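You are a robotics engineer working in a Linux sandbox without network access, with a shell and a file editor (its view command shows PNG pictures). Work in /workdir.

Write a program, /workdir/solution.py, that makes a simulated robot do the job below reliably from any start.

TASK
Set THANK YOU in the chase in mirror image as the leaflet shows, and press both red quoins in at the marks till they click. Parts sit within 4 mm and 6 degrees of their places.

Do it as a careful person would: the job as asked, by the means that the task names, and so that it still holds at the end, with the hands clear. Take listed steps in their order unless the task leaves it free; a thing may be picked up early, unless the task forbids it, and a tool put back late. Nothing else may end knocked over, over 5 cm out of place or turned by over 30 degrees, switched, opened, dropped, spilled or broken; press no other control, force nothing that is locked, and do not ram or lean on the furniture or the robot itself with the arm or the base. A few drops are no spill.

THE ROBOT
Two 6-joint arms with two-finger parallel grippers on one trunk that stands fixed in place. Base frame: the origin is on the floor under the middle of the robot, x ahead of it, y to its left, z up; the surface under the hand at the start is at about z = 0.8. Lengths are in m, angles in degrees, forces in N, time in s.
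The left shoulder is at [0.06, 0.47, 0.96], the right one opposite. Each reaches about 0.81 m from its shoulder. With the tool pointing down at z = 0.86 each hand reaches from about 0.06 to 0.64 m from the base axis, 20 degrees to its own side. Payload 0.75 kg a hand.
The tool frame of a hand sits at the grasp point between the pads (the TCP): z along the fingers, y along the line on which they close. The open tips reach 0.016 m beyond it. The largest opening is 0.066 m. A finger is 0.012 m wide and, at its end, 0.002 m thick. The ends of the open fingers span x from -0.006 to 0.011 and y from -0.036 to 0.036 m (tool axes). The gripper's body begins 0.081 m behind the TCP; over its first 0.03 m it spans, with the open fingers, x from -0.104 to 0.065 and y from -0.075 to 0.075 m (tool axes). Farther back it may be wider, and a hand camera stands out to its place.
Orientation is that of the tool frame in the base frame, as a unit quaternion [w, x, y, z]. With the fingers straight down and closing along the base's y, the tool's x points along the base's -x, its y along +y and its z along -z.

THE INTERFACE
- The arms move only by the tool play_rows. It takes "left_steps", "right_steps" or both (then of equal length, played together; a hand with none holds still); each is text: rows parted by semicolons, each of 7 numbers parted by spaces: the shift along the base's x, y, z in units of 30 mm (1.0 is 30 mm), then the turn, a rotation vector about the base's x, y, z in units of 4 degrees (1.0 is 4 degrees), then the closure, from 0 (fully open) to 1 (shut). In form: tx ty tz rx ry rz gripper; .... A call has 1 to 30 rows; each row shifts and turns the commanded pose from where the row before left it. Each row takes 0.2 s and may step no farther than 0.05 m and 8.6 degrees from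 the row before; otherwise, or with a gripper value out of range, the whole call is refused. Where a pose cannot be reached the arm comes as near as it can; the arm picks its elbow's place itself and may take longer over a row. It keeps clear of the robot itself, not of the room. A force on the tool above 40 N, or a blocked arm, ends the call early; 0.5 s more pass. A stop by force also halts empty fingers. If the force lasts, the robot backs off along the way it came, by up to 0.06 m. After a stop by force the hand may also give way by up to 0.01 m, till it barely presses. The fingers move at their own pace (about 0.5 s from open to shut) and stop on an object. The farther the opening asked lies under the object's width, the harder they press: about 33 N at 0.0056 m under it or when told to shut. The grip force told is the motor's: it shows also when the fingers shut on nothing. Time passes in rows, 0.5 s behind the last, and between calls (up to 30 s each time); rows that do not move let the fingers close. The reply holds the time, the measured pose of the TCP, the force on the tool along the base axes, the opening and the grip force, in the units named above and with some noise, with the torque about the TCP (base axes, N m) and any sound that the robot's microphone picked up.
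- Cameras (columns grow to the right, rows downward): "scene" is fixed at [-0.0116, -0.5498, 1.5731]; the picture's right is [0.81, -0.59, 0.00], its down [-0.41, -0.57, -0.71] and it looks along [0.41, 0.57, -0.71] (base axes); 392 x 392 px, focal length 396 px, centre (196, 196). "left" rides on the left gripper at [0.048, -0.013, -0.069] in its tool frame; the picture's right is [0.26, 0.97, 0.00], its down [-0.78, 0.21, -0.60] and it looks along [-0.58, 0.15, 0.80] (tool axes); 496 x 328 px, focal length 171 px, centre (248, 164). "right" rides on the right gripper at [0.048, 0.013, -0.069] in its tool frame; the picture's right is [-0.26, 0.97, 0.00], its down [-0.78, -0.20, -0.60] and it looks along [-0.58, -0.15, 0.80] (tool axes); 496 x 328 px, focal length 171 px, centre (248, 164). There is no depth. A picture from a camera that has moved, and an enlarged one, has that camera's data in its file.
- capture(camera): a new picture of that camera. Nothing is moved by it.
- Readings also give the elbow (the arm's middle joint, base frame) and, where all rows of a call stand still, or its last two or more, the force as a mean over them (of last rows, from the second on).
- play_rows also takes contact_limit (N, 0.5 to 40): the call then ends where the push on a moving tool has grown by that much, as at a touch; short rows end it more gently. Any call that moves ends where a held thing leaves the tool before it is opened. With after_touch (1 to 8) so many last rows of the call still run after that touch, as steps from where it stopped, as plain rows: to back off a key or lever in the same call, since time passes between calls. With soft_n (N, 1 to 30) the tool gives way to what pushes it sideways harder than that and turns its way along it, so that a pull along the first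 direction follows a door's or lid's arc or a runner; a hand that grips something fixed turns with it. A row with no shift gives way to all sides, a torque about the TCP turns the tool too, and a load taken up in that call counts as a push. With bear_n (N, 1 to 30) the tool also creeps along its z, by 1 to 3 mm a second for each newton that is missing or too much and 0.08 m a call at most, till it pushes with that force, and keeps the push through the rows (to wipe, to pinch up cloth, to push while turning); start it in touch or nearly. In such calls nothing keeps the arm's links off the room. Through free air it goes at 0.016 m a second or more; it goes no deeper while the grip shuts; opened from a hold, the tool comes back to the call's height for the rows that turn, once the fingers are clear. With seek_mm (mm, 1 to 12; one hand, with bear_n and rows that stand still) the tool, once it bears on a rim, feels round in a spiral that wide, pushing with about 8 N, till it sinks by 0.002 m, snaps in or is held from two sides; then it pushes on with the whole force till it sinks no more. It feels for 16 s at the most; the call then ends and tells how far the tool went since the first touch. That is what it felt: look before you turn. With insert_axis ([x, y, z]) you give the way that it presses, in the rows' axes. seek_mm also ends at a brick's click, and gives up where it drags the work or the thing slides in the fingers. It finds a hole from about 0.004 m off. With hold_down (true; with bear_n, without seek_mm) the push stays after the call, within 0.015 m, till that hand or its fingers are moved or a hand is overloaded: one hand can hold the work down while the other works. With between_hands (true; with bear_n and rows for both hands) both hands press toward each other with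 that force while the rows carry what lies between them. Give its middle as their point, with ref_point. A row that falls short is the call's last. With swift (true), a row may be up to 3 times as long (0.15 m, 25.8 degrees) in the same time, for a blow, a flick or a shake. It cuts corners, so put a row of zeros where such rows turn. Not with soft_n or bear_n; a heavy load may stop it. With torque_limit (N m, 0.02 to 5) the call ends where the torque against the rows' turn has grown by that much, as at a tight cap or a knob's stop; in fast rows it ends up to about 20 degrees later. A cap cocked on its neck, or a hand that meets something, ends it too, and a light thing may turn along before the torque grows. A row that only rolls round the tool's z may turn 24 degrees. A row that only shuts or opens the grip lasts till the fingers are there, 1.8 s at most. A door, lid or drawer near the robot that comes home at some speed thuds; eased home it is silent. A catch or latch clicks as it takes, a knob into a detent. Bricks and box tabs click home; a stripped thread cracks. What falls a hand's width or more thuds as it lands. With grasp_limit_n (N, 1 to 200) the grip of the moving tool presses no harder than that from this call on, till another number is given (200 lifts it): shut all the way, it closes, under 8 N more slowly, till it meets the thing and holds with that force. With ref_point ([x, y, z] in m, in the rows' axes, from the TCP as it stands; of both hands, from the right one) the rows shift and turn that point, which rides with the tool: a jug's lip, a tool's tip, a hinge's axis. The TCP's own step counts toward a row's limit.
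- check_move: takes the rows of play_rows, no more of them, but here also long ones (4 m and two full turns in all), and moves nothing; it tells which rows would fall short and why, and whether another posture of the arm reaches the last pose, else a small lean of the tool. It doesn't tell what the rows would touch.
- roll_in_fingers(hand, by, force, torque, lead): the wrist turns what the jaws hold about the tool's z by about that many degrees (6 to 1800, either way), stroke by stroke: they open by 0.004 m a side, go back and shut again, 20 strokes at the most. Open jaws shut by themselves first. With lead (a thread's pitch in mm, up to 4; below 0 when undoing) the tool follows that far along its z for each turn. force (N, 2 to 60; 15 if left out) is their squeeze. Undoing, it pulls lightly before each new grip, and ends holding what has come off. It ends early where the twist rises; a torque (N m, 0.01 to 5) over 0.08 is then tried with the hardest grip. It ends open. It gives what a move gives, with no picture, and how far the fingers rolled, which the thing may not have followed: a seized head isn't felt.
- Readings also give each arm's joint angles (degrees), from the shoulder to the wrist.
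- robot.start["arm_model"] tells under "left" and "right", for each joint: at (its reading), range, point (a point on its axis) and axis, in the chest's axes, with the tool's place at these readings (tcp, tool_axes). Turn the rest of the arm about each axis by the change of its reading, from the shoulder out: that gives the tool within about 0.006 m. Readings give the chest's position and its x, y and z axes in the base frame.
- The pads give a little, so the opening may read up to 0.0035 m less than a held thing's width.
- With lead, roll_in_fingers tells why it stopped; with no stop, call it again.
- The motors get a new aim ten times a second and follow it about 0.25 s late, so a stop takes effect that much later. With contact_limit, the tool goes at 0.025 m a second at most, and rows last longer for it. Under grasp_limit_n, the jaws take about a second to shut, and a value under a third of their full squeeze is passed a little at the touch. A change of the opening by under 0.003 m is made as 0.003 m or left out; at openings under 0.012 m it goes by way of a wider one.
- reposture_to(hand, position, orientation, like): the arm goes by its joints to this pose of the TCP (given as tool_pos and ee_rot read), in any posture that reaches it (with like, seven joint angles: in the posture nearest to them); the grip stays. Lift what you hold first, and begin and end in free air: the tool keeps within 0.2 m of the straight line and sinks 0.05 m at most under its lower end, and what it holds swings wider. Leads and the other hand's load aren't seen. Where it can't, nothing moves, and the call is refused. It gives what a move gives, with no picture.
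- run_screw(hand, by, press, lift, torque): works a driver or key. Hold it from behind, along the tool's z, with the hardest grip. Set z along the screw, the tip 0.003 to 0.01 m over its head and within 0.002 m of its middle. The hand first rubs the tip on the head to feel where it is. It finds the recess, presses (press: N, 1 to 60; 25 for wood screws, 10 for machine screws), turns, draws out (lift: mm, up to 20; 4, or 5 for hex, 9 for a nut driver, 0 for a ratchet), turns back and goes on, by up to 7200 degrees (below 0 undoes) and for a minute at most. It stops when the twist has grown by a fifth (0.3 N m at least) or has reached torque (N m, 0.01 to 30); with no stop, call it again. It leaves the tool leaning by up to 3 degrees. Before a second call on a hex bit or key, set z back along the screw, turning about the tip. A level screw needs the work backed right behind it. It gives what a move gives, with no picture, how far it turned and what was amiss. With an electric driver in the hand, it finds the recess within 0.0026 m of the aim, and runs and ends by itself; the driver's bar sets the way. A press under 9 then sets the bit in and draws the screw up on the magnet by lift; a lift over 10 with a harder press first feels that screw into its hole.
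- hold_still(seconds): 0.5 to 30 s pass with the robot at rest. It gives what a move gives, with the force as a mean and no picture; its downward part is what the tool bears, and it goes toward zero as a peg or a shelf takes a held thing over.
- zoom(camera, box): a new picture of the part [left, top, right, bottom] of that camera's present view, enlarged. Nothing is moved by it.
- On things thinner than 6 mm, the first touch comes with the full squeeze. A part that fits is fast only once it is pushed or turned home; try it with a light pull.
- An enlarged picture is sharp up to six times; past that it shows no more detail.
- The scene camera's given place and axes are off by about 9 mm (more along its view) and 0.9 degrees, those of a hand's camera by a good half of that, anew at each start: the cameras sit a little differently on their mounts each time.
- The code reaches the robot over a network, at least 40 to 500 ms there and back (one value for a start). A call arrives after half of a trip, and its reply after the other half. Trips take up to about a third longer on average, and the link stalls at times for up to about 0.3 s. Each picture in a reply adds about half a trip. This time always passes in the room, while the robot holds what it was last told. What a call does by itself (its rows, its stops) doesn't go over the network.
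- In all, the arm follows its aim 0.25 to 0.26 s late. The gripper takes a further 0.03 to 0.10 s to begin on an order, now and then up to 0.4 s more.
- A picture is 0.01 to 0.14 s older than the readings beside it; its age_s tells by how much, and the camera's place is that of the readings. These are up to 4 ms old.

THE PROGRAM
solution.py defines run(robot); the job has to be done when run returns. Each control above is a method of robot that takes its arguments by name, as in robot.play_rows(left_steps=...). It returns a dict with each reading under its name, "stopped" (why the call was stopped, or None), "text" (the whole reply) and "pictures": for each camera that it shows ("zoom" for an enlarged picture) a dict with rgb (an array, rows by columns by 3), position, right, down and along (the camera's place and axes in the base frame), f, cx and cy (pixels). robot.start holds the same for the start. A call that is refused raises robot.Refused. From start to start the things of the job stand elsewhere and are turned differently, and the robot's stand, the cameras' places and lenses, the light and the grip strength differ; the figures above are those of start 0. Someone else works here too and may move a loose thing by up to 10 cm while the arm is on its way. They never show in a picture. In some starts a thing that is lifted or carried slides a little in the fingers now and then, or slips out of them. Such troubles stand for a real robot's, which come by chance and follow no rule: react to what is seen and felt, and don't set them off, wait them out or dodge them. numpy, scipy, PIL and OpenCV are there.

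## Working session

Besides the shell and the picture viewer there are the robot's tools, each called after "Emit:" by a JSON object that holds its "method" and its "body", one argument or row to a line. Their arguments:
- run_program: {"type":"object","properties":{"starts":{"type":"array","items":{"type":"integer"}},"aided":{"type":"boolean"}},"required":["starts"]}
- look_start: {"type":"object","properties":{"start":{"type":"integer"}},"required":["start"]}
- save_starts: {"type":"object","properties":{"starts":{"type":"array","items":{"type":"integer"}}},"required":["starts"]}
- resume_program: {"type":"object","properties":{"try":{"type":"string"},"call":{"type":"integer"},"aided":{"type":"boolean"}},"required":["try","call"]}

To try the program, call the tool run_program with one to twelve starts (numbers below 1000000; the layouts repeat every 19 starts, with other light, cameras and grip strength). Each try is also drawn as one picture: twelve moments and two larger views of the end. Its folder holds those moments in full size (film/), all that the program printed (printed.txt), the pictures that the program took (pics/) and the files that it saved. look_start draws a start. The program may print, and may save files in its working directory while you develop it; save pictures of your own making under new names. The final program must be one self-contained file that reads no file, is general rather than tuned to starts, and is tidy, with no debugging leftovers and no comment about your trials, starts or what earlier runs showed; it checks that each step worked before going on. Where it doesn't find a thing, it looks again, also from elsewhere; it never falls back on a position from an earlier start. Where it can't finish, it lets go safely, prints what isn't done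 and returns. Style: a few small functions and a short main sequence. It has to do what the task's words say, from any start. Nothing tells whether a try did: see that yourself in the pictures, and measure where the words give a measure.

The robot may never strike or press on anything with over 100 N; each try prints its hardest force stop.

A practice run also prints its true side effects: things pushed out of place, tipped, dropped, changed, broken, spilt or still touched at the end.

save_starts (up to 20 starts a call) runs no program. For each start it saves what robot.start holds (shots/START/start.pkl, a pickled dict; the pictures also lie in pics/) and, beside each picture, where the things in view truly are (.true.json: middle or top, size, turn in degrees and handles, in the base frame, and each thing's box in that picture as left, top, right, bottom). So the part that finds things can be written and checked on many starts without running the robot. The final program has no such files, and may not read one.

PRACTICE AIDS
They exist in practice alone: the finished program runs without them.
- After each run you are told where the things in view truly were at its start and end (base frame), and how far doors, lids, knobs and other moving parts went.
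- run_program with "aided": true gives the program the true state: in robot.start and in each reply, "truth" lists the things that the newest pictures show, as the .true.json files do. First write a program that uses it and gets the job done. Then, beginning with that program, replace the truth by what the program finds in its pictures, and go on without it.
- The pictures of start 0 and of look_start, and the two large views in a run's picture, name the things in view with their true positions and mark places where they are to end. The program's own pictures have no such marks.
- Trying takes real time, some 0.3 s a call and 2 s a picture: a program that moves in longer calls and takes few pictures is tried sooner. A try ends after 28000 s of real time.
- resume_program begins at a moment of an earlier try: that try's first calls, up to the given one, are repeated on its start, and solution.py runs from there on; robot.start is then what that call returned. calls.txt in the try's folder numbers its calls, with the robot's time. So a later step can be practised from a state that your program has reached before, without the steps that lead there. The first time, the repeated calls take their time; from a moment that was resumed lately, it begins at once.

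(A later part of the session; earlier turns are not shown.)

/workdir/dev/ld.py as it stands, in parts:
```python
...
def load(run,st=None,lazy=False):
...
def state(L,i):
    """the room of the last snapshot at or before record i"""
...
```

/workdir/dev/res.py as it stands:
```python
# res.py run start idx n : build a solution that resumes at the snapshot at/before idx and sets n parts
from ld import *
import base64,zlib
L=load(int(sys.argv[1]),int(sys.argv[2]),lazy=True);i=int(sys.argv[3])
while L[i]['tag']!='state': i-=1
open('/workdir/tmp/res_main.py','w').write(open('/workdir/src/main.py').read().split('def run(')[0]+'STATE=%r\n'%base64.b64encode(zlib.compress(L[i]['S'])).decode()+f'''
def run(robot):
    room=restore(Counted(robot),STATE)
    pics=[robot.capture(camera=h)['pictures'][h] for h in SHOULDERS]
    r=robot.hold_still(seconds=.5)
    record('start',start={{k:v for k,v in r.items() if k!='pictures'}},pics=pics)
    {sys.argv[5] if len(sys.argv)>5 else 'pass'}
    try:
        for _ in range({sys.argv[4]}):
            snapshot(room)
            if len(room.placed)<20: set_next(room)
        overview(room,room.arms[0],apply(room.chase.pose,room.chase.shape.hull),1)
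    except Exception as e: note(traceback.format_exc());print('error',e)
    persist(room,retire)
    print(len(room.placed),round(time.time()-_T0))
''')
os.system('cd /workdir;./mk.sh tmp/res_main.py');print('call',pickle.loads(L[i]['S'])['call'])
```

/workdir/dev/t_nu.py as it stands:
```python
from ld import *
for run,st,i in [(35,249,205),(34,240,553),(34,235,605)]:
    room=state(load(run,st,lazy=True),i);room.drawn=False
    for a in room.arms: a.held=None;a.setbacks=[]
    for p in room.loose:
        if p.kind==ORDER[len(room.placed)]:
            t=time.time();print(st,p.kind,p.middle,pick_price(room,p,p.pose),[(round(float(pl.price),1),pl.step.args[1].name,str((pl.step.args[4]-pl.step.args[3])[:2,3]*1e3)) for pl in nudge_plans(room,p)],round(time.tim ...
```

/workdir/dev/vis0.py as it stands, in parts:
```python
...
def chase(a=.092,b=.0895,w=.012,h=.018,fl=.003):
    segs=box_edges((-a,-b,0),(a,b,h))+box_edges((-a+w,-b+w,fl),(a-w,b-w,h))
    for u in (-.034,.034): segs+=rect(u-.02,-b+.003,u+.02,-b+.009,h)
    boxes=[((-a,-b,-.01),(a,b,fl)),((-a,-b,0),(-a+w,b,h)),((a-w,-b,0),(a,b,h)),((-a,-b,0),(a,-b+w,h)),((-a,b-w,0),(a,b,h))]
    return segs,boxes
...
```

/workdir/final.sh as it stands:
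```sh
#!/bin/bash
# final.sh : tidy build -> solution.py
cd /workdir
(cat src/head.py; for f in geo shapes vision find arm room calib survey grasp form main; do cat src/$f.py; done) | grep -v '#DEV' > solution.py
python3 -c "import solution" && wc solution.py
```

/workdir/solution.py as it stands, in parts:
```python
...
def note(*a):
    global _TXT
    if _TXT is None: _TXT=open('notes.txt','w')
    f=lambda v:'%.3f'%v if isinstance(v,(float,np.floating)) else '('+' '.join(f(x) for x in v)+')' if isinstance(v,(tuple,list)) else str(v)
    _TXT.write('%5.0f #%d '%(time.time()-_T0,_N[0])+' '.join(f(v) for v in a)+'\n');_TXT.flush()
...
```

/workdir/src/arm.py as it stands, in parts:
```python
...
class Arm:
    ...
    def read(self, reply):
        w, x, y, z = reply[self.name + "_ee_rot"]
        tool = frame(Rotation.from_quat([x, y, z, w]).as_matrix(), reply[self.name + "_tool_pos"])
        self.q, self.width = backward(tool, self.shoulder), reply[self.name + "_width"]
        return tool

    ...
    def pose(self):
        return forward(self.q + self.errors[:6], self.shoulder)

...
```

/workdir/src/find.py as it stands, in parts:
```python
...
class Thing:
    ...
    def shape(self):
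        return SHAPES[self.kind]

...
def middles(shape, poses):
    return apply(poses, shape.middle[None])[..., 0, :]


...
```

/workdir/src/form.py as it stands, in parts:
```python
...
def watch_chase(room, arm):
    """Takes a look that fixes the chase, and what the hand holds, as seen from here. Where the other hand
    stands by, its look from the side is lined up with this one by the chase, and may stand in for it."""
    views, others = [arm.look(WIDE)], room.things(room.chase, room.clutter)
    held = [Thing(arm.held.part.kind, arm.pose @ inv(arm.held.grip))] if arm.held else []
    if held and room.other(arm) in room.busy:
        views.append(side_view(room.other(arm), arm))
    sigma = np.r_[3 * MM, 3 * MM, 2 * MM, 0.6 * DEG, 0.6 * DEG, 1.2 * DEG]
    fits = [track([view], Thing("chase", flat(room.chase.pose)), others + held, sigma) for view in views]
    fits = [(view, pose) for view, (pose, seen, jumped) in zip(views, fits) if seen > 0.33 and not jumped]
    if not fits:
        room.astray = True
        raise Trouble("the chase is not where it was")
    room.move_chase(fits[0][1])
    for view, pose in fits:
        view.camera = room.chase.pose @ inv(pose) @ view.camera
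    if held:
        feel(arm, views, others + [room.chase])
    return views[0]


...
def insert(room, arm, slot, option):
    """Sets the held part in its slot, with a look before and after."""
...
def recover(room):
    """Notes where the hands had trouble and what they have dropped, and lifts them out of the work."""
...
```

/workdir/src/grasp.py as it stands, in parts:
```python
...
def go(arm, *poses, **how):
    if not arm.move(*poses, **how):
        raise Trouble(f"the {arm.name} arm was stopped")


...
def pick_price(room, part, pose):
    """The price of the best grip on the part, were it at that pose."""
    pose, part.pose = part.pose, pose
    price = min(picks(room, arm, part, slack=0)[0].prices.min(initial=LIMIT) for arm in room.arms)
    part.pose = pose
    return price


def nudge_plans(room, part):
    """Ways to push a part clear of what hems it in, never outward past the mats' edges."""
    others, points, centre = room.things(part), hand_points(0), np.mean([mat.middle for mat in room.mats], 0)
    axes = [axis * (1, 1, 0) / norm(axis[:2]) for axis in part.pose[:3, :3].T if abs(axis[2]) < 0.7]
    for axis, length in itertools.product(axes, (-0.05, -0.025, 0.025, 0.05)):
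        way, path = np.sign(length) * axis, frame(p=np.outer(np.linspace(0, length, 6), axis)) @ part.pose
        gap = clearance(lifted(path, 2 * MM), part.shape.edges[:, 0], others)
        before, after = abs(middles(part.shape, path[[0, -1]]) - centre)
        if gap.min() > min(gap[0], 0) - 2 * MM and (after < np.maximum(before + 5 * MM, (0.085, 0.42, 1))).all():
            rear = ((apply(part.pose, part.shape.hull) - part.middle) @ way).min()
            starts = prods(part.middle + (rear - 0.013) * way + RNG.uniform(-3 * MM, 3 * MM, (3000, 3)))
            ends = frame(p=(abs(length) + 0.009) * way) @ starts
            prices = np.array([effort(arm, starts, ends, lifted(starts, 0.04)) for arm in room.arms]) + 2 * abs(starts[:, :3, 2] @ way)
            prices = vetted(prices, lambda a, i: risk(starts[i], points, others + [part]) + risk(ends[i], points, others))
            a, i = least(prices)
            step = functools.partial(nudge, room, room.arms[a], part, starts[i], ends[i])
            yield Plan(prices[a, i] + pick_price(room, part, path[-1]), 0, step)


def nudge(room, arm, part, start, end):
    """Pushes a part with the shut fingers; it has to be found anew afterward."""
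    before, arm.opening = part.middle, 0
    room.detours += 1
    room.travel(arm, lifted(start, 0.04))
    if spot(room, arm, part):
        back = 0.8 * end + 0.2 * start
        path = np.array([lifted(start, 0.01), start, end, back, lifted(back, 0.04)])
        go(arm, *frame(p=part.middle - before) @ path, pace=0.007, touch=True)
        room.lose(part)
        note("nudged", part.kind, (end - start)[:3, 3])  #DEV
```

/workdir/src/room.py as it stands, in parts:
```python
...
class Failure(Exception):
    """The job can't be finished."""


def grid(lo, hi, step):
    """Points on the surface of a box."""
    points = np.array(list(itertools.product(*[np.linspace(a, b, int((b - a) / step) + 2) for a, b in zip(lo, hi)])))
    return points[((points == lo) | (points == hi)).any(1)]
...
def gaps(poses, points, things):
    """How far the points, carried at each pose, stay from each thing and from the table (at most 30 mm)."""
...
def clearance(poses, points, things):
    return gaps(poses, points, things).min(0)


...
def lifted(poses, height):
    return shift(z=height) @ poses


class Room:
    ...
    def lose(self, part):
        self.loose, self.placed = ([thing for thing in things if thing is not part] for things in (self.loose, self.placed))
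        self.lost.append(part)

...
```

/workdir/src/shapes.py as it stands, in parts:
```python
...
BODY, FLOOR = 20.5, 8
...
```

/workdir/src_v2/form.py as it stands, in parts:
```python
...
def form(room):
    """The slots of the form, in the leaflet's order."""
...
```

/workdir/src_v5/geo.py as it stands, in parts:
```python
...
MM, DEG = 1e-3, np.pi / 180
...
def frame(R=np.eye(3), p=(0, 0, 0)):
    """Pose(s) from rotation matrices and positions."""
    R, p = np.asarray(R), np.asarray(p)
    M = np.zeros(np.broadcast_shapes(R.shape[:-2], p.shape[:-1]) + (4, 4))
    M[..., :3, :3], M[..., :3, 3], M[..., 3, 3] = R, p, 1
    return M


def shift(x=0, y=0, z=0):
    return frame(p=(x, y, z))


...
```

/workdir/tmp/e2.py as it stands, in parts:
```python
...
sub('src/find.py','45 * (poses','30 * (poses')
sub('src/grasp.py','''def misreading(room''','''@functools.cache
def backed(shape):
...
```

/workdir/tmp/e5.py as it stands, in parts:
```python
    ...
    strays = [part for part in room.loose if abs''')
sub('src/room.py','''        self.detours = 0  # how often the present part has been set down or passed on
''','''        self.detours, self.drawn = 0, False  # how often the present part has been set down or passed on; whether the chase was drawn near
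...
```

```bash
cd /workdir && grep -n "def distances" -A12 src/*.py; grep -n "def overlap" -A14 src/*.py; cat dev/ld.py | head -60; cat src/arm.py
```

```text
src/find.py:175:def distances(points, boxes):
src/find.py-176-    """From each point to the nearest box; below zero inside."""
src/find.py-177-    nearest = np.inf
src/find.py-178-    for lo, hi in boxes:
src/find.py-179-        out = np.maximum(lo - points, points - hi)
src/find.py-180-        nearest = np.minimum(nearest, norm(out.clip(0), axis=-1) + out.max(-1).clip(None, 0))
src/find.py-181-    return nearest
src/find.py-182-
src/find.py-183-
src/find.py-184-def overlap(thing, other):
src/find.py-185-    core = (thing.shape.skin[:, 0] + thing.shape.middle) / 2
src/find.py-186-    return (distances(apply(inv(other.pose) @ thing.pose, np.r_[core, thing.shape.skin[:, 0]]), other.shape.boxes) < -MM).mean() > 0.04
src/find.py-187-
src/find.py:184:def overlap(thing, other):
src/find.py-185-    core = (thing.shape.skin[:, 0] + thing.shape.middle) / 2
src/find.py-186-    return (distances(apply(inv(other.pose) @ thing.pose, np.r_[core, thing.shape.skin[:, 0]]), other.shape.boxes) < -MM).mean() > 0.04
src/find.py-187-
src/find.py-188-
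src/find.py-189-def assign(things, wanted):
src/find.py-190-    """Gives out the wanted kinds among the things so that their readings fit best."""
src/find.py-191-    merits = np.array([[max(thing.readings.get(kind, [0])[0], 0) for kind in wanted] for thing in things]).reshape(-1, len(wanted))
src/find.py-192-    chosen = [(things[i], wanted[j]) for i, j in zip(*linear_sum_assignment(-merits)) if merits[i, j] > 0]
src/find.py-193-    for thing, kind in chosen:
src/find.py-194-        thing.kind, thing.pose = kind, thing.readings[kind][1]
src/find.py-195-    return [thing for thing, _ in chosen]
src/find.py-196-
src/find.py-197-
src/find.py-198-def find_parts(views, wanted, lo, hi, known, level):
import sys,os;os.environ['OMP_NUM_THREADS']='1';sys.path[:0]=['/workdir/dev','/workdir']
import subprocess,pickle,glob,time
from sh import sheet,label
_M="geo shapes vision find arm room calib survey grasp form".split()
_src=''.join(open(f'/workdir/src/{m}.py').read() for m in _M if os.path.exists(f'/workdir/src/{m}.py'))
_src='\n'.join(l for l in _src.split('\n') if '#DEVIMPORT' not in l)
VERB=[False]
def note(*a):
    if VERB[0]: print(*[('%.2f'%v if isinstance(v,(float,np.floating)) else np.array(v) if isinstance(v,tuple) else v) for v in a])
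def record(*a,**k): pass
def heard(r): pass
open('/workdir/tmp/_all%d.py'%os.getpid(),'w').write(_src)
exec(compile(_src,'/workdir/tmp/_all%d.py'%os.getpid(),'exec'))
import atexit;atexit.register(lambda:os.remove('/workdir/tmp/_all%d.py'%os.getpid()))
np.set_printoptions(precision=2,suppress=True,linewidth=200,sign=' ',floatmode='fixed')
def unpack(v):
    if isinstance(v,dict) and isinstance(v.get('rgb'),bytes): return dict(v,rgb=cv2.imdecode(np.frombuffer(v['rgb'],'u1'),1))
    if isinstance(v,list): return [unpack(a) for a in v]
    return v
def load(run,st=None,lazy=False):
    p=run if st is None else '/workdir/runs/%03d_start%d'%(run,st);L=[]
    for n in sorted(glob.glob(p+'/log*.pkl'),key=lambda n:(len(n),n)):
        f=open(n,'rb')
        while 1:
            try: l=pickle.load(f)
            except Exception: break
            L.append(l if lazy else {k:unpack(v) for k,v in l.items()})
    return L
def blank(L):
    """a room with the arms' mounts of a log"""
    room=Room(Fake(load(18,117,True)[0])) if L[0]['tag']!='start' else Room(Fake(L[0]))
    for l in L:
        if l['tag']=='look': [a for a in room.arms if a.name==l['arm']][0].given_mount=l['mount']
    return room
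class Fake:
    def __init__(s,l): s.start=dict(l['start'],pictures=dict(zip(SHOULDERS,unpack(l['pics']))))
def draw(v,items,k=2):
    im=cv2.resize(v.rgb,None,fx=k,fy=k,interpolation=cv2.INTER_CUBIC if k>=1 else cv2.INTER_AREA)
    for it in items:
        s,M=it[:2];col=it[2] if len(it)>2 else (0,255,255)
        P,D,A,B=s.edges.swapaxes(0,1);ok=np.maximum(v.facing(M[None],P,A),v.facing(M[None],P,B))[0]>0
        if s.boxes: ok&=~hidden((inv(M)@v.camera)[:3,3],P,s.boxes)
        if not ok.any(): continue
        u,w,_=v.project(M[None],P[ok])
        for p in np.c_[u[0],w[0]]:
            if abs(p).max()<1e4: cv2.circle(im,tuple(int(a) for a in ((p+.5)*k-.5)*16),12,col,-1,cv2.LINE_AA,4)
    return im
def kind_of(n):
    w=n.split()
    return {'letter':w[1].upper(),'heart':'heart','long':'side','diamond':'border','pale':'spacer','printing':'chase'}[w[0]]
def lookview(room,l):
    a=[a for a in room.arms if a.name==l['arm']][0];a.errors=l['errors'];a.width=l['width'];a.balance=l['balance']
    return a.view(unpack(l['picture']))
DS={l:((14,38+l) if l<12 else (15,38+l)) for l in range(19)};DS[10]=(15,67)
WANT={'left':list('THANKYOU')+['heart']*2+['quoin']*2,'right':['side']*2+['border']*2+['spacer']*3+['blue']}
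def dataset(lay,h):
    L=load(*DS[lay],lazy=True);room=Room(Fake(L[0]));set_chase(room,[l for l in L if l['tag']=='cal'][0]['chase'])
    vs=[lookview(room,l) for l in L if l['tag']=='look' and l['arm']==h];tr={}
    for T in [L[0]['start']['truth']]+[l['truth'] for l in L if l['tag']=='truth']:
        for t in T:
from find import *  #DEVIMPORT


# ---------------------------------------------------------------- the arms

SHOULDERS = {"left": np.array([0.06, 0.47, 0.96]), "right": np.array([0.06, -0.47, 0.96])}
UPPER, BEND, FOREARM, HAND = np.hypot(0.06, 0.3), np.arctan2(0.06, 0.3), 0.3, 0.2
SLACK = np.array([0.12, 0.9, 0.35, 0.13, 0.15, 0.18]) * DEG  # how far friction holds each joint behind its aim
STIFFNESS = np.array([1.2, 4.6, 4.4, 0.95, 1.8, 0.6]) / DEG  # N m a radian
BULGES = np.array([(-104, 0, -120), (65, 0, -70), (0, 75, -80), (0, -75, -80), (0, 0, -200)]) * MM  # of the hand
OPEN, TIP = 66 * MM, np.array([3.5, 0, 16]) * MM
FINGER = [(16, -1.4, 8.4, 2), (1, -6.7, 11.4, 8.8), (-14, -12, 14.4, 15.5), (-39, -19, 19, 26), (-55, -22, 27, 30)]  # z, x, x, y
WIDE, NEAR = [0, 0, 496, 328], [93, 0, 403, 205]  # boxes of a hand camera's picture


def forward(q, shoulder):
    q = np.moveaxis(q, -1, 0)
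    return (shift(*shoulder) @ turn("z", q[0]) @ turn("y", q[1]) @ shift(0.06, 0, 0.3) @ turn("y", q[2]) @ shift(z=FOREARM)
            @ turn("z", q[3]) @ turn("y", q[4]) @ turn("z", q[5]) @ shift(z=HAND))


def backward(M, shoulder):
    """Joint angles for tool poses; a pose out of reach gives a straight elbow."""
    x, y, z = np.moveaxis(M[..., :3, 3] - HAND * M[..., :3, 2] - shoulder, -1, 0)
    waist = np.arctan2(y, x)
    elbow = np.arccos(np.clip((x * x + y * y + z * z - UPPER ** 2 - FOREARM ** 2) / (2 * UPPER * FOREARM), -1, 1))
    pitch = np.arctan2(np.hypot(x, y), z) - np.arctan2(FOREARM * np.sin(elbow), UPPER + FOREARM * np.cos(elbow))
    W = turn("y", -pitch - elbow) @ turn("z", -waist) @ M
    return np.stack([waist, pitch - BEND, elbow + BEND, np.arctan2(W[..., 1, 2], W[..., 0, 2]),
                     np.arccos(np.clip(W[..., 2, 2], -1, 1)), np.arctan2(W[..., 2, 1], -W[..., 2, 0])], -1)


def sag(q):
    """How far gravity holds each joint off its aim."""
    forearm = turn("y", q[1] + q[2]) @ turn("z", q[3])
    hand = (forearm @ turn("y", q[4]))[:3, 2]
    return DEG * np.array([0, -1.2 * np.sin(q[1]) - 0.43 * forearm[0, 2], -0.44 * forearm[0, 2] - 0.58 * hand[0],
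                           0.4 * np.cross(forearm[:3, 2], hand)[2], 0.22 * np.cross(forearm[:3, 1], hand)[2], 0])


def camera_of(picture):
    axes = np.array([picture["right"], picture["down"], picture["along"]]).T
    return frame(Rotation.from_matrix(axes).as_matrix(), picture["position"])


class Arm:
    """One arm with its hand and camera. Poses given to it and by it are true ones, as far as it is calibrated."""

    def __init__(self, robot, name):
        self.robot, self.name, self.shoulder = robot, name, SHOULDERS[name]
        self.errors = np.zeros(12)  # of the joints' readings and of the camera's mount
        self.moves, self.balance, self.opening, self.held = 0, np.zeros(3), OPEN, None
        self.snapped, self.setbacks = False, []  # whether a snap was heard; poses at which things went wrong
        self.aim = self.read(robot.start)
        self.given_mount = inv(self.aim) @ camera_of(robot.start["pictures"][name])

    def call(self, control, **arguments):
        reply = getattr(self.robot, control)(**arguments)
        heard(reply)  #DEV
        self.snapped |= "snap" in reply["text"]
        return reply

    def read(self, reply):
        w, x, y, z = reply[self.name + "_ee_rot"]
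        tool = frame(Rotation.from_quat([x, y, z, w]).as_matrix(), reply[self.name + "_tool_pos"])
        self.q, self.width = backward(tool, self.shoulder), reply[self.name + "_width"]
        return tool

    @property
    def pose(self):
        return forward(self.q + self.errors[:6], self.shoulder)

    @property
    def mount(self):
        return self.given_mount @ twist(self.errors[6:])

    def joints(self, poses):
        return backward(poses, self.shoulder) - self.errors[:6]

    def strain(self, poses):
        """0 for an easy pose, 1 at the limit of what the arm can reach."""
        q = np.moveaxis(self.joints(poses), -1, 0) / DEG
        off_trunk = (apply(poses, BULGES) - (0, 9, 0.83)).max(-1).min(-1)
        limits = [(0.19 - off_trunk) / 0.025, (abs(q[0]) - 70) / 30, (q[1] - 50) / 17, (-q[1] - 15) / 20, (65 - q[2]) / 26,
                  (q[2] - 125) / 20, (abs(q[3]) - 60) / 50, (q[4] - 105) / 16, (35 - q[4]) / 20, (abs(q[5]) - 150) / 17]
        return np.max(limits, 0).clip(0)

    def raised(self, pose, height):
        """The pose lifted to that height, and drawn toward the shoulder as far as reach demands."""
        inward = (self.shoulder - pose[:3, 3]) * (1, 1, 0)
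        options = frame(p=np.linspace(0, 0.2, 41)[:, None] * inward + (0, 0, max(height - pose[2, 3], 0))) @ pose
        return options[np.argmin(self.strain(options).clip(1) + np.linspace(0, 0.1, 41))]

    def play(self, aims):
        """Sends the joints through the aims; tells whether all of it ran."""
        rows, ok = [], True
        for pose in forward(np.array(aims), self.shoulder):
            move, spin = pose[:3, 3] - self.aim[:3, 3], untwist(pose @ inv(self.aim))[3:] / DEG
            count = int(max(norm(move) / 0.049, norm(spin) / 8.5)) + 1
            row = [*move / count / 0.03, *spin / count / 4, np.clip(1 - self.opening / OPEN, 0, 1)]
            rows, self.aim = rows + [" ".join(f"{x:.6f}" for x in row)] * count, pose
        while rows and ok:
            reply = self.call("play_rows", **{self.name + "_steps": ";".join(rows[:30])})
            rows, tool = rows[30:], self.read(reply)
            ok = not reply["stopped"] and "out of reach" not in reply["text"]
        if not ok:
            self.aim, self.moves = tool, 0
        return ok

    def move(self, *poses, pace=0.04, touch=False):
        """Goes through the poses at pace (m a row), leading each joint by its sag and friction."""
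        aims, q = [], self.q
        for pose in poses:
            step = self.joints(pose) - q
            length = max(norm(pose[:3, 3] - forward(q + self.errors[:6], self.shoulder)[:3, 3]),
                         0.3 * norm(untwist(inv(forward(q + self.errors[:6], self.shoulder)) @ pose)[3:]), 0.2 * abs(step).max())
            count, lead = int(length / pace) + 2, SLACK * np.sign(step) * (abs(step) > 0.03 * DEG)
            shares = np.minimum(np.arange(1, count + 1) / (count - 0.7), 1)
            aims += [q + 0.7 * lead] * (pace < 0.02) + [q + lead + share * step for share in shares]
            q = q + step
        ok = self.play([aim + sag(aim) for aim in aims + [aims[-1], q]])
        record("move", arm=self.name, goal=q, q=self.q, aim=q + sag(q), touch=touch, step=step, rows=len(aims))  #DEV
        if ok and not touch:  # the rows are relative: learn where the command truly stands
            self.moves += 1
            miss = np.clip(self.q - q, *np.array([-DEG, DEG]) * max(4 / self.moves, 1)) * (lead != 0)
            self.aim = forward(q + sag(q) + miss * max(1 / self.moves, 0.3), self.shoulder)
            error = untwist(inv(poses[-1]) @ self.pose)
            return norm(error[:3]) < 0.02 and norm(error[3:]) < 4 * DEG
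        return ok

    def bear(self, point, forces):
        """Pushes down at a point with one force after the other, till a snap is heard, and lets up; tells whether the point stood firm."""
        q, tip = self.q, inv(self.pose) @ (*point, 1)
        levers = ((forward(q + 1e-4 * np.eye(6), self.shoulder) - forward(q, self.shoulder)) @ tip)[:, 2] / 1e-4
        for force in forces:
            ran = self.play([q + sag(q) - force * levers / STIFFNESS] * 4)
            firm = (abs(self.pose @ tip - (*point, 1))[:3] < np.array([5, 5, 9]) * MM).all()
            note("force", force, (self.pose @ tip - (*point, 1))[:3] / MM)  #DEV
            if self.snapped or not (ran and firm):
                break
        note("bear", force, self.snapped, (forward(self.q, self.shoulder) - forward(q, self.shoulder))[:3] @ tip / MM)  #DEV
        self.play([self.q + sag(self.q)] * 2)
        return firm

    def grip(self, opening):
        self.opening = opening
        self.play([backward(self.aim, self.shoulder)])

    def picture(self, box=NEAR):
        if box is WIDE:
            reply = self.call("capture", camera=self.name)
            record("truth", truth=reply.get("truth"))  #DEV
            return reply["pictures"][self.name]
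        return self.call("zoom", camera=self.name, box=box)["pictures"]["zoom"]

    def angles(self, picture):
        return backward(camera_of(picture) @ inv(self.given_mount), self.shoulder)

    def view(self, picture, margin=2 * MM):
        """The picture with its true camera, and with the fingers masked."""
        view = View(picture, forward(self.angles(picture) + self.errors[:6], self.shoulder) @ self.mount, None, self.balance)
        for side, pair in itertools.product((-1, 1), zip(FINGER, FINGER[1:] + [(-75, -22, 27, 30)])):
            points = np.concatenate([corners((a, 0.1 * (16 - z), z), (b, y, z)) for z, a, b, y in pair]) * MM + (0, self.width / 2, 0)
            points = (points * (1, side, 1))[:, None] + corners([-margin] * 3, [margin] * 3)
            view.mask(apply(inv(self.mount), points.reshape(-1, 3)))
        return view

    def look(self, box=NEAR):
        picture = self.picture(box)
        record("look", arm=self.name, picture=picture, errors=self.errors, mount=self.given_mount, width=self.width, balance=self.balance)  #DEV
        return self.view(picture, 1.2 * MM)
```

```bash
cd /workdir && cat src/shapes.py | sed -n 1,179p
```

```text
from geo import *  #DEVIMPORT


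# ---------------------------------------------------------------- what the things look like

def arc(x, y, radius, start, end):
    return [(x + radius * np.cos(a), y + radius * np.sin(a)) for a in np.linspace(start, end, 9) * DEG]


def mirrored(half):
    return half + [(-x, y) for x, y in half[::-1]]


def rectangle(x, y, a, b):
    return [(x - a, y - b), (x + a, y - b), (x + a, y + b), (x - a, y + b)]


GLYPHS = {  # block width and the outlines on its face, in mm
    "T": (25, [mirrored([(2.7, -15.1), (2.7, 9.7), (10.5, 9.7), (10.5, 15.1)])]),
    "H": (26, [mirrored([(5.6, -2.8), (5.6, -15.1), (11.1, -15.1), (11.1, 15.1), (5.6, 15.1), (5.6, 2.8)])]),
    "A": (28, [mirrored([(5, -9.3), (6.9, -15.1), (12.2, -15.1), (3.4, 15.1)]), [(0, 6.9), (3.5, -4), (-3.5, -4)]]),
    "N": (27, [[(-11.6, 15.1), (-6.1, 15.1), (-6.1, -5.2), (5.5, 15.1), (11.6, 15.1),
                (11.6, -15.1), (6.1, -15.1), (6.1, 5.2), (-5.5, -15.1), (-11.6, -15.1)]]),
    "K": (26, [[(11.1, 15.1), (11.1, -15.1), (5.5, -15.1), (5.5, -5.9), (2, -1.8), (-5.1, -15.1),
                (-11.1, -15.1), (-1.7, 3), (-11.1, 15.1), (-3.9, 15.1), (5.5, 3), (5.5, 15.1)]]),
    "Y": (27, [mirrored([(2.8, -15.1), (2.8, -2.4), (11.7, 15.1), (5.6, 15.1), (0.1, 4.2)])]),
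    "O": (27, [arc(0, 3.55, r, 0, 180) + arc(0, -3.55, r, 180, 360) for r in (11.6, 6.1)]),
    "U": (26, [[(-11.1, 15.1)] + arc(0, -4, 11.1, 180, 360) + [(11.1, 15.1), (5.6, 15.1)]
               + arc(0, -4, 5.6, 360, 180) + [(-5.6, 15.1)]]),
    "heart": (26, [mirrored([(0.1, -11.5)] + arc(5.5, 4.05, 5.65, -37, 168))]),
}
COLOUR_BOUNDS = {  # soft planes in the logarithms of red/green, green/blue and brightness
    "wood": [(38, -3, -1.8, -5.5), (-42, 48, 1.9, -2.7), (-4, -28, 0.3, 23)],
    "ink": [(58, -56, -4, 4.3), (-26, -40, -0.5, 16.6), (-27, 44, -0.1, 3.1)],
    "red": [(23, -26, 0.9, -3.5), (-1, 44, 2.1, 4)],
    "brown": [(64, -62, -3.9, 3.8), (-45, 21, 1.1, 12.2), (16, 42, 3.8, -4.4)],
    "pale": [(68, 10, 7, -2.1), (-40, -37, -6.1, 17.2), (-46, 50, 3.6, -2.1), (25, -31, -0.2, 6.9)],
    "blue": [(-26, 32, 2.2, 8.3), (-1, -40, -1.5, -4.3)],
    "iron": [(30, 0, 0, 4), (-30, 0, 0, 4), (0, 25, 0, 5.5), (0, -25, 0, 5.5), (0, 0, -8, 2)],
    "table": [(40, 0, 0, -1), (-20, 20, 0, 4), (0, 15, 2, -1)],
    "paper": [(-40, -40, 0, 7), (0, 0, 10, -4)],
    "mat": [(-100, 0, 0, -1), (0, 50, 0, 1)],
    "steel": [(0, 0, 0, 0.3)],
}
COLOURS = [*COLOUR_BOUNDS, "type"]  # type is wood, ink or red


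class Shape:
    """A rigid thing as boxes, with points sampled on its edges and on its faces (sizes given in mm)."""

    def __init__(self, step):
        self.step, self.boxes = step, []
        self.edges = np.zeros((0, 4, 3))  # place, direction, the normals of both faces
        self.skin = np.zeros((0, 2, 3))  # place, normal
        self.colour = np.zeros(0, int)

    def edge(self, a, b, normal, other, density=1):
        a, b = np.array(a, float), np.array(b, float)
        count = int(norm(b - a) / self.step * density + 0.6)
        rows = [[(a + (b - a) * (i + 0.5) / count) * MM, (b - a) / norm(b - a), normal, other] for i in range(count)]
        self.edges = np.concatenate([self.edges, np.reshape(rows, (-1, 4, 3))])

    def face(self, lo, hi, normal, colour, step):
        counts = np.maximum(np.round(abs(np.array(hi) - lo) / step), 1)
        grid = itertools.product(*[a + (b - a) * (np.arange(n) + 0.5) / n for a, b, n in zip(lo, hi, counts)])
        rows = np.array([[np.array(p) * MM, normal] for p in grid])
        self.skin = np.concatenate([self.skin, rows])
        self.colour = np.r_[self.colour, [COLOURS.index(colour)] * len(rows)]

    def box(self, lo, hi, colour, top=1.2):
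        ends, axes = np.array([lo, hi], float), np.eye(3)
        self.boxes.append(ends * MM)
        for i, a in itertools.product(range(3), (0, 1)):
            side, j = ends.copy(), (i + 1) % 3
            side[:, i] = ends[a, i]
            self.face(*side, axes[i] * (2 * a - 1), colour, self.step * (top if (i, a) == (2, 1) else 2))
            for b in (0, 1):
                side[:, j] = ends[b, j]
                short = norm(side[1] - side[0]) < np.ptp(ends, axis=0).max() / 5  # a stick's ends have to count
                self.edge(*side, axes[i] * (2 * a - 1), axes[j] * (2 * b - 1), 3 if short else 1)
        return self

    def hull(self):
        return np.concatenate([corners(*box) for box in self.boxes])

    def size(self):
        return np.ptp(self.hull, axis=0)

    @property
    def stick(self):
        return self.size[0] > 5 * self.size[1]

    def middle(self):
        return (self.hull.min(0) + self.hull.max(0)) / 2

    def lever(self):
        """The shifts and turns that move the thing's outline by about one unit."""
        squares = self.edges[:, 0].var(0)
        return np.r_[1, 1, 1, 0.8 / np.sqrt(squares.sum() - squares)]

    def pattern(self, outlines, z, colour):
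        """Outlines drawn on the top face."""
        up, depth = (0, 0, 1), np.full(len(self.skin), -99.0)
        for outline in outlines:
            for a, b in zip(outline, outline[1:] + outline[:1]):
                self.edge((*a, z), (*b, z), up, up)
            inside = np.array([cv2.pointPolygonTest(np.float32(outline), tuple(p / MM), True) for p in self.skin[:, 0, :2]])
            depth = np.minimum(abs(depth), abs(inside)) * np.where((depth > 0) ^ (inside > 0), 1, -1)
        top = self.skin[:, 1, 2] > 0.5
        self.colour[top & (depth > 0)], self.skin[top, 0, 2] = COLOURS.index(colour), z * MM
        plain = ~top | (abs(depth) > 0.9)
        self.skin, self.colour = self.skin[plain], self.colour[plain]
        return self


BODY, FLOOR = 20.5, 8


def solid(length, width, height, colour, step, top=1.2):
    return Shape(step).box((-length / 2, -width / 2, 0), (length / 2, width / 2, height), colour, top)


def chase_shape():
    """The frame with its floor and the two red marks."""
    shape, up = Shape(7), (0, 0, 1)
    for lo, hi in [((-92, -89.5), (92, -77.5)), ((-92, 77.5), (92, 89.5)),
                   ((-92, -77.5), (-80, 77.5)), ((80, -77.5), (92, 77.5))]:
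        shape.boxes.append(np.array([(*lo, 0), (*hi, 18)]) * MM)
        shape.face((*lo, 18), (*hi, 18), up, "iron", 6)
    shape.boxes.append(np.array([(-80, -77.5, 0), (80, 77.5, FLOOR)]) * MM)
    for x in (-34, 34):
        shape.face((x - 20, -85.5, 18), (x + 20, -81.5, 18), up, "iron", 2.7)
    shape.pattern([rectangle(x, -83.5, 20, 3) for x in (-34, 34)], 18, "red")
    for outline, foot, way in [(rectangle(0, 0, 92, 89.5), 0, 1), (rectangle(0, 0, 80, 77.5), FLOOR, -1)]:
        for a, b in zip(np.array(outline), np.roll(outline, -1, 0)):
            out = way * np.cross([*(b - a), 0], up) / norm(b - a)
            shape.edge((*a, 18), (*b, 18), up, up)
            shape.edge((*a, foot), (*b, foot), out, out)
            for z, normal in [(0, 4 * out), (18, -4 * out)] * (way > 0):  # the table beside the frame
                shape.face((*a, z) + 3 * out, (*b, z) + 3 * out, normal, "table", 5)
    return shape


def leaflet_shape():
    """The lower part of the leaflet's face, with its foot along x."""
    shape, up = Shape(8), (0, 0, 1)
    shape.boxes.append(np.array([(-225, 0, -120), (225, 300, 0)]) * MM)
    shape.face((-205, 2, 0), (205, 26, 0), up, "paper", 12)
    shape.face((-205, -7, 4), (205, -7, 4), up, "table", 12)
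    for a, b in [((-210, 0), (210, 0)), ((-210, 0), (-210, 90)), ((210, 0), (210, 90))]:
        shape.edge((*a, 0), (*b, 0), up, up)
    return shape


def fingers_shape():
    """The outline of the open fingers as their camera sees it, in the tool's axes."""
    shape, seen = Shape(3), (0.45, 0, -0.9)
    for side in (-1, 1):
        for ends in [((8.5, 35.3, 15), (14.3, 48.5, -14)), ((7.4, 33.2, 16), (-0.4, 33.2, 16)), ((-1.8, 33.3, 15), (-12, 36, -14))]:
            shape.edge(*np.multiply(ends, (1, side, 1)), seen, seen)
        shape.face((0, side * 34, -10), (7, side * 34, 13), seen, "iron", 3)
    shape.boxes.append(np.array([(-12, -48, -14), (14, 48, 16)]) * MM)
    return shape


SHAPES = {name: solid(width, 34, BODY, "wood", 3, 0.9).pattern(outlines, 22.5, "red" if name == "heart" else "ink")
          for name, (width, outlines) in GLYPHS.items()}
SHAPES.update(
    side=solid(154, 13, 18, "brown", 4.5), spacer=solid(132, 10, 18, "pale", 4.5), blue=solid(132, 13, 18, "blue", 4.5),
    border=solid(132, 13, BODY, "wood", 4.5, 0.6).pattern(
        [[(x - 4.8, 0), (x, -4.8), (x + 4.8, 0), (x, 4.8)] for x in range(-60, 61, 12)], 22.3, "ink"),
    quoin=solid(50, 14.5, 15.3, "steel", 3).box((-14.7, -5.4, 15.3), (14.7, 5.4, 34.3), "red"),
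    block=solid(26.5, 34, 21, "type", 3), stick=solid(132, 13, 21, "type", 4.5),
    mat=solid(206, 321, 8, "mat", 10), clutter=solid(200, 400, 75, "type", 50),
    chase=chase_shape(), leaflet=leaflet_shape(), fingers=fingers_shape())
```

```bash
cd /workdir && rm -rf src_v6 && cp -r src src_v6 && cat dev/sub.py && python3 - <<'E'
import sys;sys.path.insert(0,'dev')
def sub(f,old,new):
    s=open(f).read();assert s.count(old)==1,(f,old,s.count(old));open(f,'w').write(s.replace(old,new))
sub('src/grasp.py','''np.linspace(0, length, 6), axis)) @ part.pose
        gap = clearance(lifted(path, 2 * MM), part.shape.edges[:, 0], others)
        before, after = abs(middles(part.shape, path[[0, -1]]) - centre)
        if gap.min() > min(gap[0], 0) - 2 * MM and (after''','''np.linspace(0, length, 16), axis)) @ part.pose
        gap = gaps(lifted(path, 2 * MM), part.shape.edges[:, 0], others)
        before, after = abs(middles(part.shape, path[[0, -1]]) - centre)
        if (gap > gap[:, :1].clip(None, 0) - 2 * MM).all() and (after''')
sub('src/grasp.py','''    """Pushes a part with the shut fingers; it has to be found anew afterward."""''','''    """Pushes a part with the shut fingers; it and the chase have to be found anew afterward."""''')
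sub('src/grasp.py','''        go(arm, *frame(p=part.middle - before) @ path, pace=0.007, touch=True)
        room.lose(part)
''','''        room.astray = True
        room.lose(part)
        go(arm, *frame(p=part.middle - before) @ path, pace=0.007, touch=True)
''')
E
cat > dev/t_nu2.py <<'E'
from ld import *
L=load(39,297,lazy=True);room=state(L,677);room.drawn=False
for a in room.arms: a.held=None;a.setbacks=[]
p=[p for p in room.loose if p.kind=='blue'][0]
for v in (-53,-55,-58,-61,-64,-67,-70):
    p.pose=room.chase.pose@shift(0,v*MM,FLOOR*MM)
    print(v,pick_price(room,p,p.pose),[(round(float(pl.price),1),pl.step.args[1].name,str((pl.step.args[4]-pl.step.args[3])[:2,3]*1e3)) for pl in nudge_plans(room,p)])
print([(q.kind,(inv(room.chase.pose)@q.pose)[:2,3]*1e3) for q in room.placed[-2:]])
E
cd dev && python3 t_nu.py; python3 t_nu2.py
```

```text
def sub(f,*pairs):
    s=open(f).read()
    for a,b in zip(pairs[::2],pairs[1::2]):
        assert s.count(a)==1,(f,a,s.count(a));s=s.replace(a,b)
    open(f,'w').write(s)
249 side [ 0.39 -0.08  0.81] 12.0 [(1.2, 'right', '[59.00 -0.38]'), (7.4, 'right', '[34.00 -0.22]'), (8.9, 'right', '[-34.00   0.22]')] 2
240 spacer [ 0.54 -0.30  0.82] 4.704208834958064 [(1.5, 'right', '[-59.00   0.15]'), (1.9, 'right', '[-34.00   0.09]'), (3.0, 'right', '[34.00 -0.09]'), (0.8, 'right', '[59.00 -0.15]'), (3.2, 'right', '[ -0.15 -59.00]'), (3.4, 'right', '[ -0.08 -34.00]')] 2
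235 spacer [ 0.64 -0.22  0.81] 3.2917156428647143 [(3.9, 'right', '[ -1.39 -58.98]'), (3.7, 'right', '[ -0.80 -33.99]'), (3.4, 'right', '[  0.80  33.99]'), (3.4, 'right', '[  1.39  58.98]')] 1
-53 3.663208797183062 []
-55 3.945767511708717 []
-58 6.379385608059971 []
-61 8.41486944206283 []
-64 12.0 [(24.4, 'left', '[33.99 -0.81]')]
-67 10.777031365126048 [(18.2, 'right', '[33.99 -0.81]')]
-70 7.798526551328392 [(10.7, 'left', '[33.99 -0.81]')]
[('spacer', array([ -0.00, -28.50])), ('border', array([ -0.94, -48.11]))]
```

```bash
cd /workdir && python3 - <<'E'
import sys;sys.path.insert(0,'dev')
from sub import sub
sub('src/grasp.py','gap = gaps(lifted(path, 2 * MM), part.shape.edges[:, 0], others)','gap = gaps(lifted(path, 2 * MM), np.r_[part.shape.edges[:, 0], part.shape.skin[:, 0]], others)')
E
cd dev && python3 t_nu.py; python3 t_nu2.py; cd ..; cat src/head.py src/geo.py
```

```text
249 side [ 0.39 -0.08  0.81] 12.0 [(1.2, 'right', '[59.00 -0.38]'), (7.4, 'right', '[34.00 -0.22]'), (8.9, 'right', '[-34.00   0.22]')] 2
240 spacer [ 0.54 -0.30  0.82] 4.704208834958064 [(1.5, 'right', '[-59.00   0.15]'), (1.9, 'right', '[-34.00   0.09]'), (3.0, 'right', '[34.00 -0.09]'), (0.8, 'right', '[59.00 -0.15]'), (3.2, 'right', '[ -0.15 -59.00]'), (3.4, 'right', '[ -0.08 -34.00]')] 1
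235 spacer [ 0.64 -0.22  0.81] 3.2917156428647143 [(3.9, 'right', '[ -1.39 -58.98]'), (3.7, 'right', '[ -0.80 -33.99]'), (3.4, 'right', '[  0.80  33.99]'), (3.4, 'right', '[  1.39  58.98]')] 1
-53 3.663208797183062 []
-55 3.945767511708717 []
-58 6.379385608059971 []
-61 8.41486944206283 []
-64 12.0 []
-67 10.777031365126048 []
-70 7.798526551328392 []
[('spacer', array([ -0.00, -28.50])), ('border', array([ -0.94, -48.11]))]
"""Sets THANK YOU in the chase, in mirror image and in the leaflet's order, and locks the form with the two quoins.

The hand cameras and the joints are calibrated on the chase, and the parts are found by matching their shapes to
pictures. Each part is then taken, turned upright where need be, set and inspected. Ways of doing a step are compared
by a price that grows with the arm's strain and with the risk of touching something. See run() at the end.
"""
import collections
import copy
import functools
import itertools

import cv2
import numpy as np
from numpy.linalg import inv, norm
from scipy.optimize import linear_sum_assignment
from scipy.spatial.transform import Rotation
from scipy.special import expit

MM, DEG = 1e-3, np.pi / 180
TABLE, MAT = 0.8, 0.808
RNG = np.random.default_rng(0)


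# ---------------------------------------------------------------- poses

def frame(R=np.eye(3), p=(0, 0, 0)):
    """Pose(s) from rotation matrices and positions."""
    R, p = np.asarray(R), np.asarray(p)
    M = np.zeros(np.broadcast_shapes(R.shape[:-2], p.shape[:-1]) + (4, 4))
    M[..., :3, :3], M[..., :3, 3], M[..., 3, 3] = R, p, 1
    return M


def shift(x=0, y=0, z=0):
    return frame(p=(x, y, z))


def turn(axis, angle):
    """Pose(s) turned about "x", "y" or "z"."""
    i, j = {"x": (1, 2), "y": (2, 0), "z": (0, 1)}[axis]
    M = np.tile(np.eye(4), np.shape(angle) + (1, 1))
    M[..., i, i] = M[..., j, j] = np.cos(angle)
    M[..., j, i], M[..., i, j] = np.sin(angle), -np.sin(angle)
    return M


def twist(x):
    """Pose(s) from a shift and a rotation vector."""
    return frame(Rotation.from_rotvec(x[..., 3:]).as_matrix(), x[..., :3])


def untwist(M):
    return np.concatenate([M[..., :3, 3], Rotation.from_matrix(M[..., :3, :3]).as_rotvec()], -1)


def apply(M, points):
    return points @ np.swapaxes(M[..., :3, :3], -1, -2) + M[..., None, :3, 3]


def corners(lo, hi):
    return np.array(list(itertools.product(*zip(lo, hi))))
```

```bash
cd /workdir && grep -n "except\|recover(" src/*.py dev/res.py | grep -v "^src_v"; cat src/calib.py
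```

```text
src/form.py:403:def recover(room):
src/form.py:436:        except Trouble as trouble:
src/form.py:438:            recover(room)
src/main.py:11:        except Trouble as trouble:
src/main.py:13:            recover(room)
src/main.py:35:    except (Failure, robot.Refused) as failure:
src/main.py:37:    except Exception as e: note(traceback.format_exc());print('error',e)  #DEV
src/main.py:40:    except (Failure, robot.Refused) as failure:
dev/res.py:18:    except Exception as e: note(traceback.format_exc());print('error',e)
from room import *  #DEVIMPORT


# ---------------------------------------------------------------- the chase, and calibration on it

def polish(views, shape, poses, scatter, rounds=3, count=12):
    """Fits the edges again and again from poses scattered round the best one so far."""
    for _ in range(rounds):
        poses = np.array([refine(views, shape, pose, 10 * MM * shape.lever, (4, 3, 2))[0] for pose in poses])
        poses = jiggled(shape, poses[[merit(views, shape, poses, MM).argmax()]], scatter * shape.lever, count)[0]
    return poses[0]


def spot_chase(view, place, radius):
    """Searches a picture for the chase round a place; gives its pose, or None."""
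    shape, count = SHAPES["chase"], 12000
    poses = frame(p=place + RNG.uniform(-1, 1, (count, 3)) * (radius, radius, 0.015)) @ turn("z", RNG.uniform(0, 2 * np.pi, count))
    poses = poses @ twist(RNG.normal(size=(count, 6)) * (0, 0, 0, 0.04, 0.04, 0))
    merits = np.concatenate([merit([view], shape, batch, 8 * MM, 5) + 0.3 * view.score(shape, batch, 8 * MM, 9)[1]
                             for batch in np.array_split(poses, 12)])
    poses, merits = climb([view], shape, poses[np.argsort(-merits)[:40]], (8, 6, 6, 4, 4))
    poses = (poses[np.argsort(-merits)[:5], None] @ turn("z", np.arange(4) * np.pi / 2)).reshape(-1, 4, 4)
    poses, merits = climb([view], shape, poses, (4, 3, 3, 2, 2), every=2)
    pose = polish([view], shape, poses[np.argsort(-merits)[:8]], 3 * MM)
    edges, _, seen = support([view], shape, pose)
    note("chase", view.camera[:3, 3], pose[:3, 3], support([view], shape, pose))  #DEV
    return pose if edges > 0.45 and seen > 0.25 * len(shape.edges) else None


def flat(pose, height=TABLE):
    return shift(*pose[:2, 3], height) @ turn("z", np.arctan2(pose[1, 0], pose[0, 0]))


def set_chase(room, pose):
    room.chase = Thing("chase", flat(pose))
    if not room.leaflet:  # the space to keep out of until the leaflet has been seen
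        foot = shift(pose[0, 3] + 0.12, pose[1, 3] - 0.26, TABLE + 5 * MM)
        room.leaflet = Thing("leaflet", foot @ turn("z", -np.pi / 2) @ turn("x", 64 * DEG))


def find_chase(room):
    """Looks over the middle of the table, with either hand and from new sides, till the chase is seen."""
    place, views = np.array([0.45, 0.05, TABLE]), []
    for arm in room.arms * 3:
        room.face(arm, spread(place[:2] - 0.2, place[:2] + 0.2, TABLE), views, 0.36)
        views.append(arm.view(arm.picture(WIDE), 6 * MM))
        pose = spot_chase(views[-1], place, 0.22)
        if pose is not None:
            return set_chase(room, pose)
    raise Failure("the chase was not found")


def see_fingers(arm, pictures):
    """The tool's pose in its camera's axes, from the outline of the open fingers."""
    blend = np.mean([picture["rgb"] for picture in pictures], (0, 3))
    dark = np.percentile(blend[240:], 30) + 15
    shape = SHAPES["fingers"]
    views = [View(dict(pictures[0], rgb=np.dstack([blend.clip(dark, dark + 50)] * 3)), arm.given_mount)]
    poses = jiggled(shape, np.eye(4)[None], np.r_[[6 * MM] * 3, [0.3 * DEG] * 3], 20000)[0]
    poses = poses[np.argsort(-merit(views, shape, poses, 1.5 * MM))[:30]]
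    poses, _ = climb(views, shape, poses, (2, 1.4, 1, 1, 0.7, 0.5), every=1, free=np.repeat([1, 0.1], 3))
    fits = [refine(views, shape, pose, np.r_[[5 * MM] * 3, [1 * DEG] * 3], (1.5, 1, 1)) for pose in poses]
    pose, firmness = max(fits, key=lambda fit: merit(views, shape, fit[0][None], 0.3 * MM)[0])
    note("fingers", untwist(pose) / np.repeat([MM, DEG], 3), support(views, shape, pose, 0.3 * MM))  #DEV
    return inv(arm.given_mount) @ pose, firmness


def fit_errors(room, sights):
    """Joint and mount errors of both arms, and the chase's pose, that explain the sights; gives each one's misfit."""
    sigma = np.r_[np.tile(np.r_[np.array([1, 0.8, 0.8, 2.2, 2, 2.2]) * DEG, 3 * MM, 3 * MM, 5 * MM, [0.45 * DEG] * 3], 2), 1, 1, 1]
    floor = np.diag(np.repeat([0.3 * MM, 0.05 * DEG], 3) ** 2)
    weights = [np.linalg.cholesky(inv(inv(firmness + np.eye(6)) + floor)).T for *_, firmness in sights]

    def misfits(x):
        for i, arm in enumerate(room.arms):
            arm.errors = (x * sigma)[12 * i:12 * i + 12]
        chase = shift(x[24], x[25]) @ room.chase.pose @ turn("z", x[26])
        expected = [np.eye(4) if q is None else inv(forward(q + arm.errors[:6], arm.shoulder)) @ chase for arm, q, _, _ in sights]
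        return np.array([weight @ untwist(inv(arm.mount @ seen) @ pose)
                         for (arm, _, seen, _), pose, weight in zip(sights, expected, weights)])

    x = np.zeros(27)
    for scale in (100, 30, 10, 5, 3, 3):
        r = misfits(x)
        trust = np.repeat(1 / (1 + (r ** 2).mean(1) / scale ** 2), 6)
        J = np.array([(misfits(x + step) - r).ravel() / 1e-5 * trust for step in np.eye(27) * 1e-5]).T
        x -= np.linalg.solve(J.T @ J + np.eye(27), J.T @ (trust * r.ravel()) + x)
    r = misfits(x)
    set_chase(room, shift(x[24], x[25]) @ room.chase.pose @ turn("z", x[26]))
    return np.sqrt((r ** 2).mean(1))


def balance_colours(arm, views, chase):
    """Sets the camera's colour cast and brightness from the grey frame of the chase."""
    grey = chase.shape.skin[chase.shape.colour == COLOURS.index("iron"), 0]
    logs = []
    for view in views:
        uv = view.pixels(apply(inv(view.camera) @ chase.pose, grey))[None]
        logs += list(view.sample(view.log, uv)[view.sample(view.free, uv) > 0.99])
    logs = np.array(logs)
    arm.balance = arm.balance + np.median(logs - logs[:, 1:2], 0) + np.percentile(logs[:, 1], 30) - 4.25


def solve_calibration(room, shots):
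    """Calibrates both arms from their pictures of the chase and of their own fingers; tells whether these agree."""
    shape, fingers, sights = SHAPES["chase"], [], []
    for arm in room.arms:
        fingers.append((arm, None, *see_fingers(arm, [picture for a, picture in shots if a is arm])))
        arm.errors = np.r_[arm.errors[:6], untwist(inv(fingers[-1][2] @ arm.given_mount))]
    for again in (False, True):
        sights = []
        for arm, picture in shots:
            view = arm.view(picture)
            pose = room.chase.pose if again else spot_chase(view, room.chase.pose[:3, 3], 0.06)
            if pose is not None:
                pose, firmness = refine([view], shape, pose, 0.01 * shape.lever, (3, 2, 2))
                sights += [(arm, arm.angles(picture), inv(view.camera) @ pose, firmness)] * int(support([view], shape, pose)[0] > 0.45)
        misfit = fit_errors(room, sights + fingers)
        note("misfit", misfit)  #DEV
    good = [sum(a is arm and m < 2.5 for (a, *_), m in zip(sights, misfit)) for arm in room.arms]
    return min(good) >= 5 and misfit[-2:].max() < 4


def calibrate(room):
    """Looks at the chase from several sides with both hands until the looks agree."""
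    for _ in range(3):
        find_chase(room)
        shots = []
        for arm in room.arms:
            views = []
            for roll, distance in [(0, 0.26), (70, 0.2), (150, 0.26), (110, 0.18), (-70, 0.26), (-150, 0.2)]:
                room.face(arm, apply(room.chase.pose, spread((-0.09, -0.09), (0.09, 0.09), 0.018)), views, distance, roll * DEG)
                shots.append((arm, arm.picture(WIDE)))
                views.append(arm.view(shots[-1][1]))
        record("shots", shots=[(a.name, p) for a, p in shots], chase=room.chase.pose)  #DEV
        if solve_calibration(room, shots):
            for arm in room.arms:
                balance_colours(arm, [arm.view(picture) for a, picture in shots if a is arm], room.chase)
            return
    raise Failure("the cameras could not be calibrated")
```

```bash
cd /workdir && python3 - <<'E'
import sys;sys.path.insert(0,'dev')
from sub import sub
sub('src/room.py','''    """The job can't be finished."""

''','''    """The job can't be finished."""


TROUBLES = (Trouble, ValueError, IndexError, cv2.error)  # the latter arise where a picture or a plan turns out empty

''')
sub('src/form.py','''def recover(room):
    """Notes where the hands had trouble and what they have dropped, and lifts them out of the work."""
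''','''def recover(room, trouble):
    """Notes where the hands had trouble and what they have dropped, and lifts them out of the work."""
    print(f"Trying again: {trouble}.")
    note("TROUBLE", trouble if isinstance(trouble, Trouble) else traceback.format_exc())  #DEV
''','''        except Trouble as trouble:
            note("TROUBLE", trouble)  #DEV
            recover(room)
''','''        except TROUBLES as trouble:
            recover(room, trouble)
''')
sub('src/main.py','''        except Trouble as trouble:
            note("TROUBLE", trouble)  #DEV
            recover(room)
''','''        except TROUBLES as trouble:
            recover(room, trouble)
''','''    except (Failure, robot.Refused) as failure:
        print(f"Not done''','''    except Exception as failure:  # whatever has ended the job, the hands have to let go
        note(traceback.format_exc())  #DEV
        print(f"Not done''','''    except Exception as e: note(traceback.format_exc());print('error',e)  #DEV
''','','''    except (Failure, robot.Refused) as failure:
        print(f"The hands''','''    except Exception as failure:
        print(f"The hands''')
E
./final.sh && tail -45 solution.py && python3 -m pyflakes solution.py 2>&1 | head; grep -n "note(\|record(\|#DEV\|open(\|pickle" solution.py | head; awk 'length>140' solution.py | wc -l
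```

```text
  2038  14397 106844 solution.py

def proofread(room):
    """Looks over the locked form and checks that each part is in its place."""
    for part in room.placed:
        part.pose = room.chase.pose @ part.home
    views = overview(room, room.arms[0], apply(room.chase.pose, room.chase.shape.hull), 3)
    doubted = [part for part in room.placed if examine(room, views, part)[2]]
    amiss = [part.kind for part in doubted if examine(room, overview(room, room.arms[0], apply(part.pose, part.shape.hull), 2), part)[2]]
    if amiss:
        raise Failure(f"these parts don't seem to be in their places: {', '.join(amiss)}")


# ---------------------------------------------------------------- the job

def persist(room, step):
    """Does a step of the job, again after trouble."""
    for _ in range(5):
        try:
            return step(room)
        except TROUBLES as trouble:
            recover(room, trouble)
    raise Failure(f"the step '{step.__name__}' did not succeed")


def retire(room):
    """Sets down what is still held and takes both hands out of the work."""
    for arm in room.arms:
        if arm.held:
            put_aside(room, arm)
    for arm in list(room.busy):
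        room.travel(arm, room.rest_pose(arm), alone=False)


def run(robot):
    room = Room(robot)
    try:
        for step in (calibrate, survey, set_form, proofread):
            persist(room, step)
        print("The form is set and both quoins have clicked.")
    except Exception as failure:  # whatever has ended the job, the hands have to let go
        print(f"Not done: {failure}. Still to set: {', '.join(ORDER[len(room.placed):]) or 'nothing'}.")
    try:
        persist(room, retire)
    except Exception as failure:
        print(f"The hands are not clear: {failure}.")
python3.13: No module named pyflakes
1
```

```bash
cd /workdir && awk 'length>140{print NR": "length": "$0}' solution.py
```

```text
1340: 144:     air = frame(Rotation.random(5000, RNG).as_matrix(), RNG.uniform((max(edge - 0.12, 0.26), -0.08, 0.94), (edge + 0.08, 0.08, 1.0), (5000, 3)))
```

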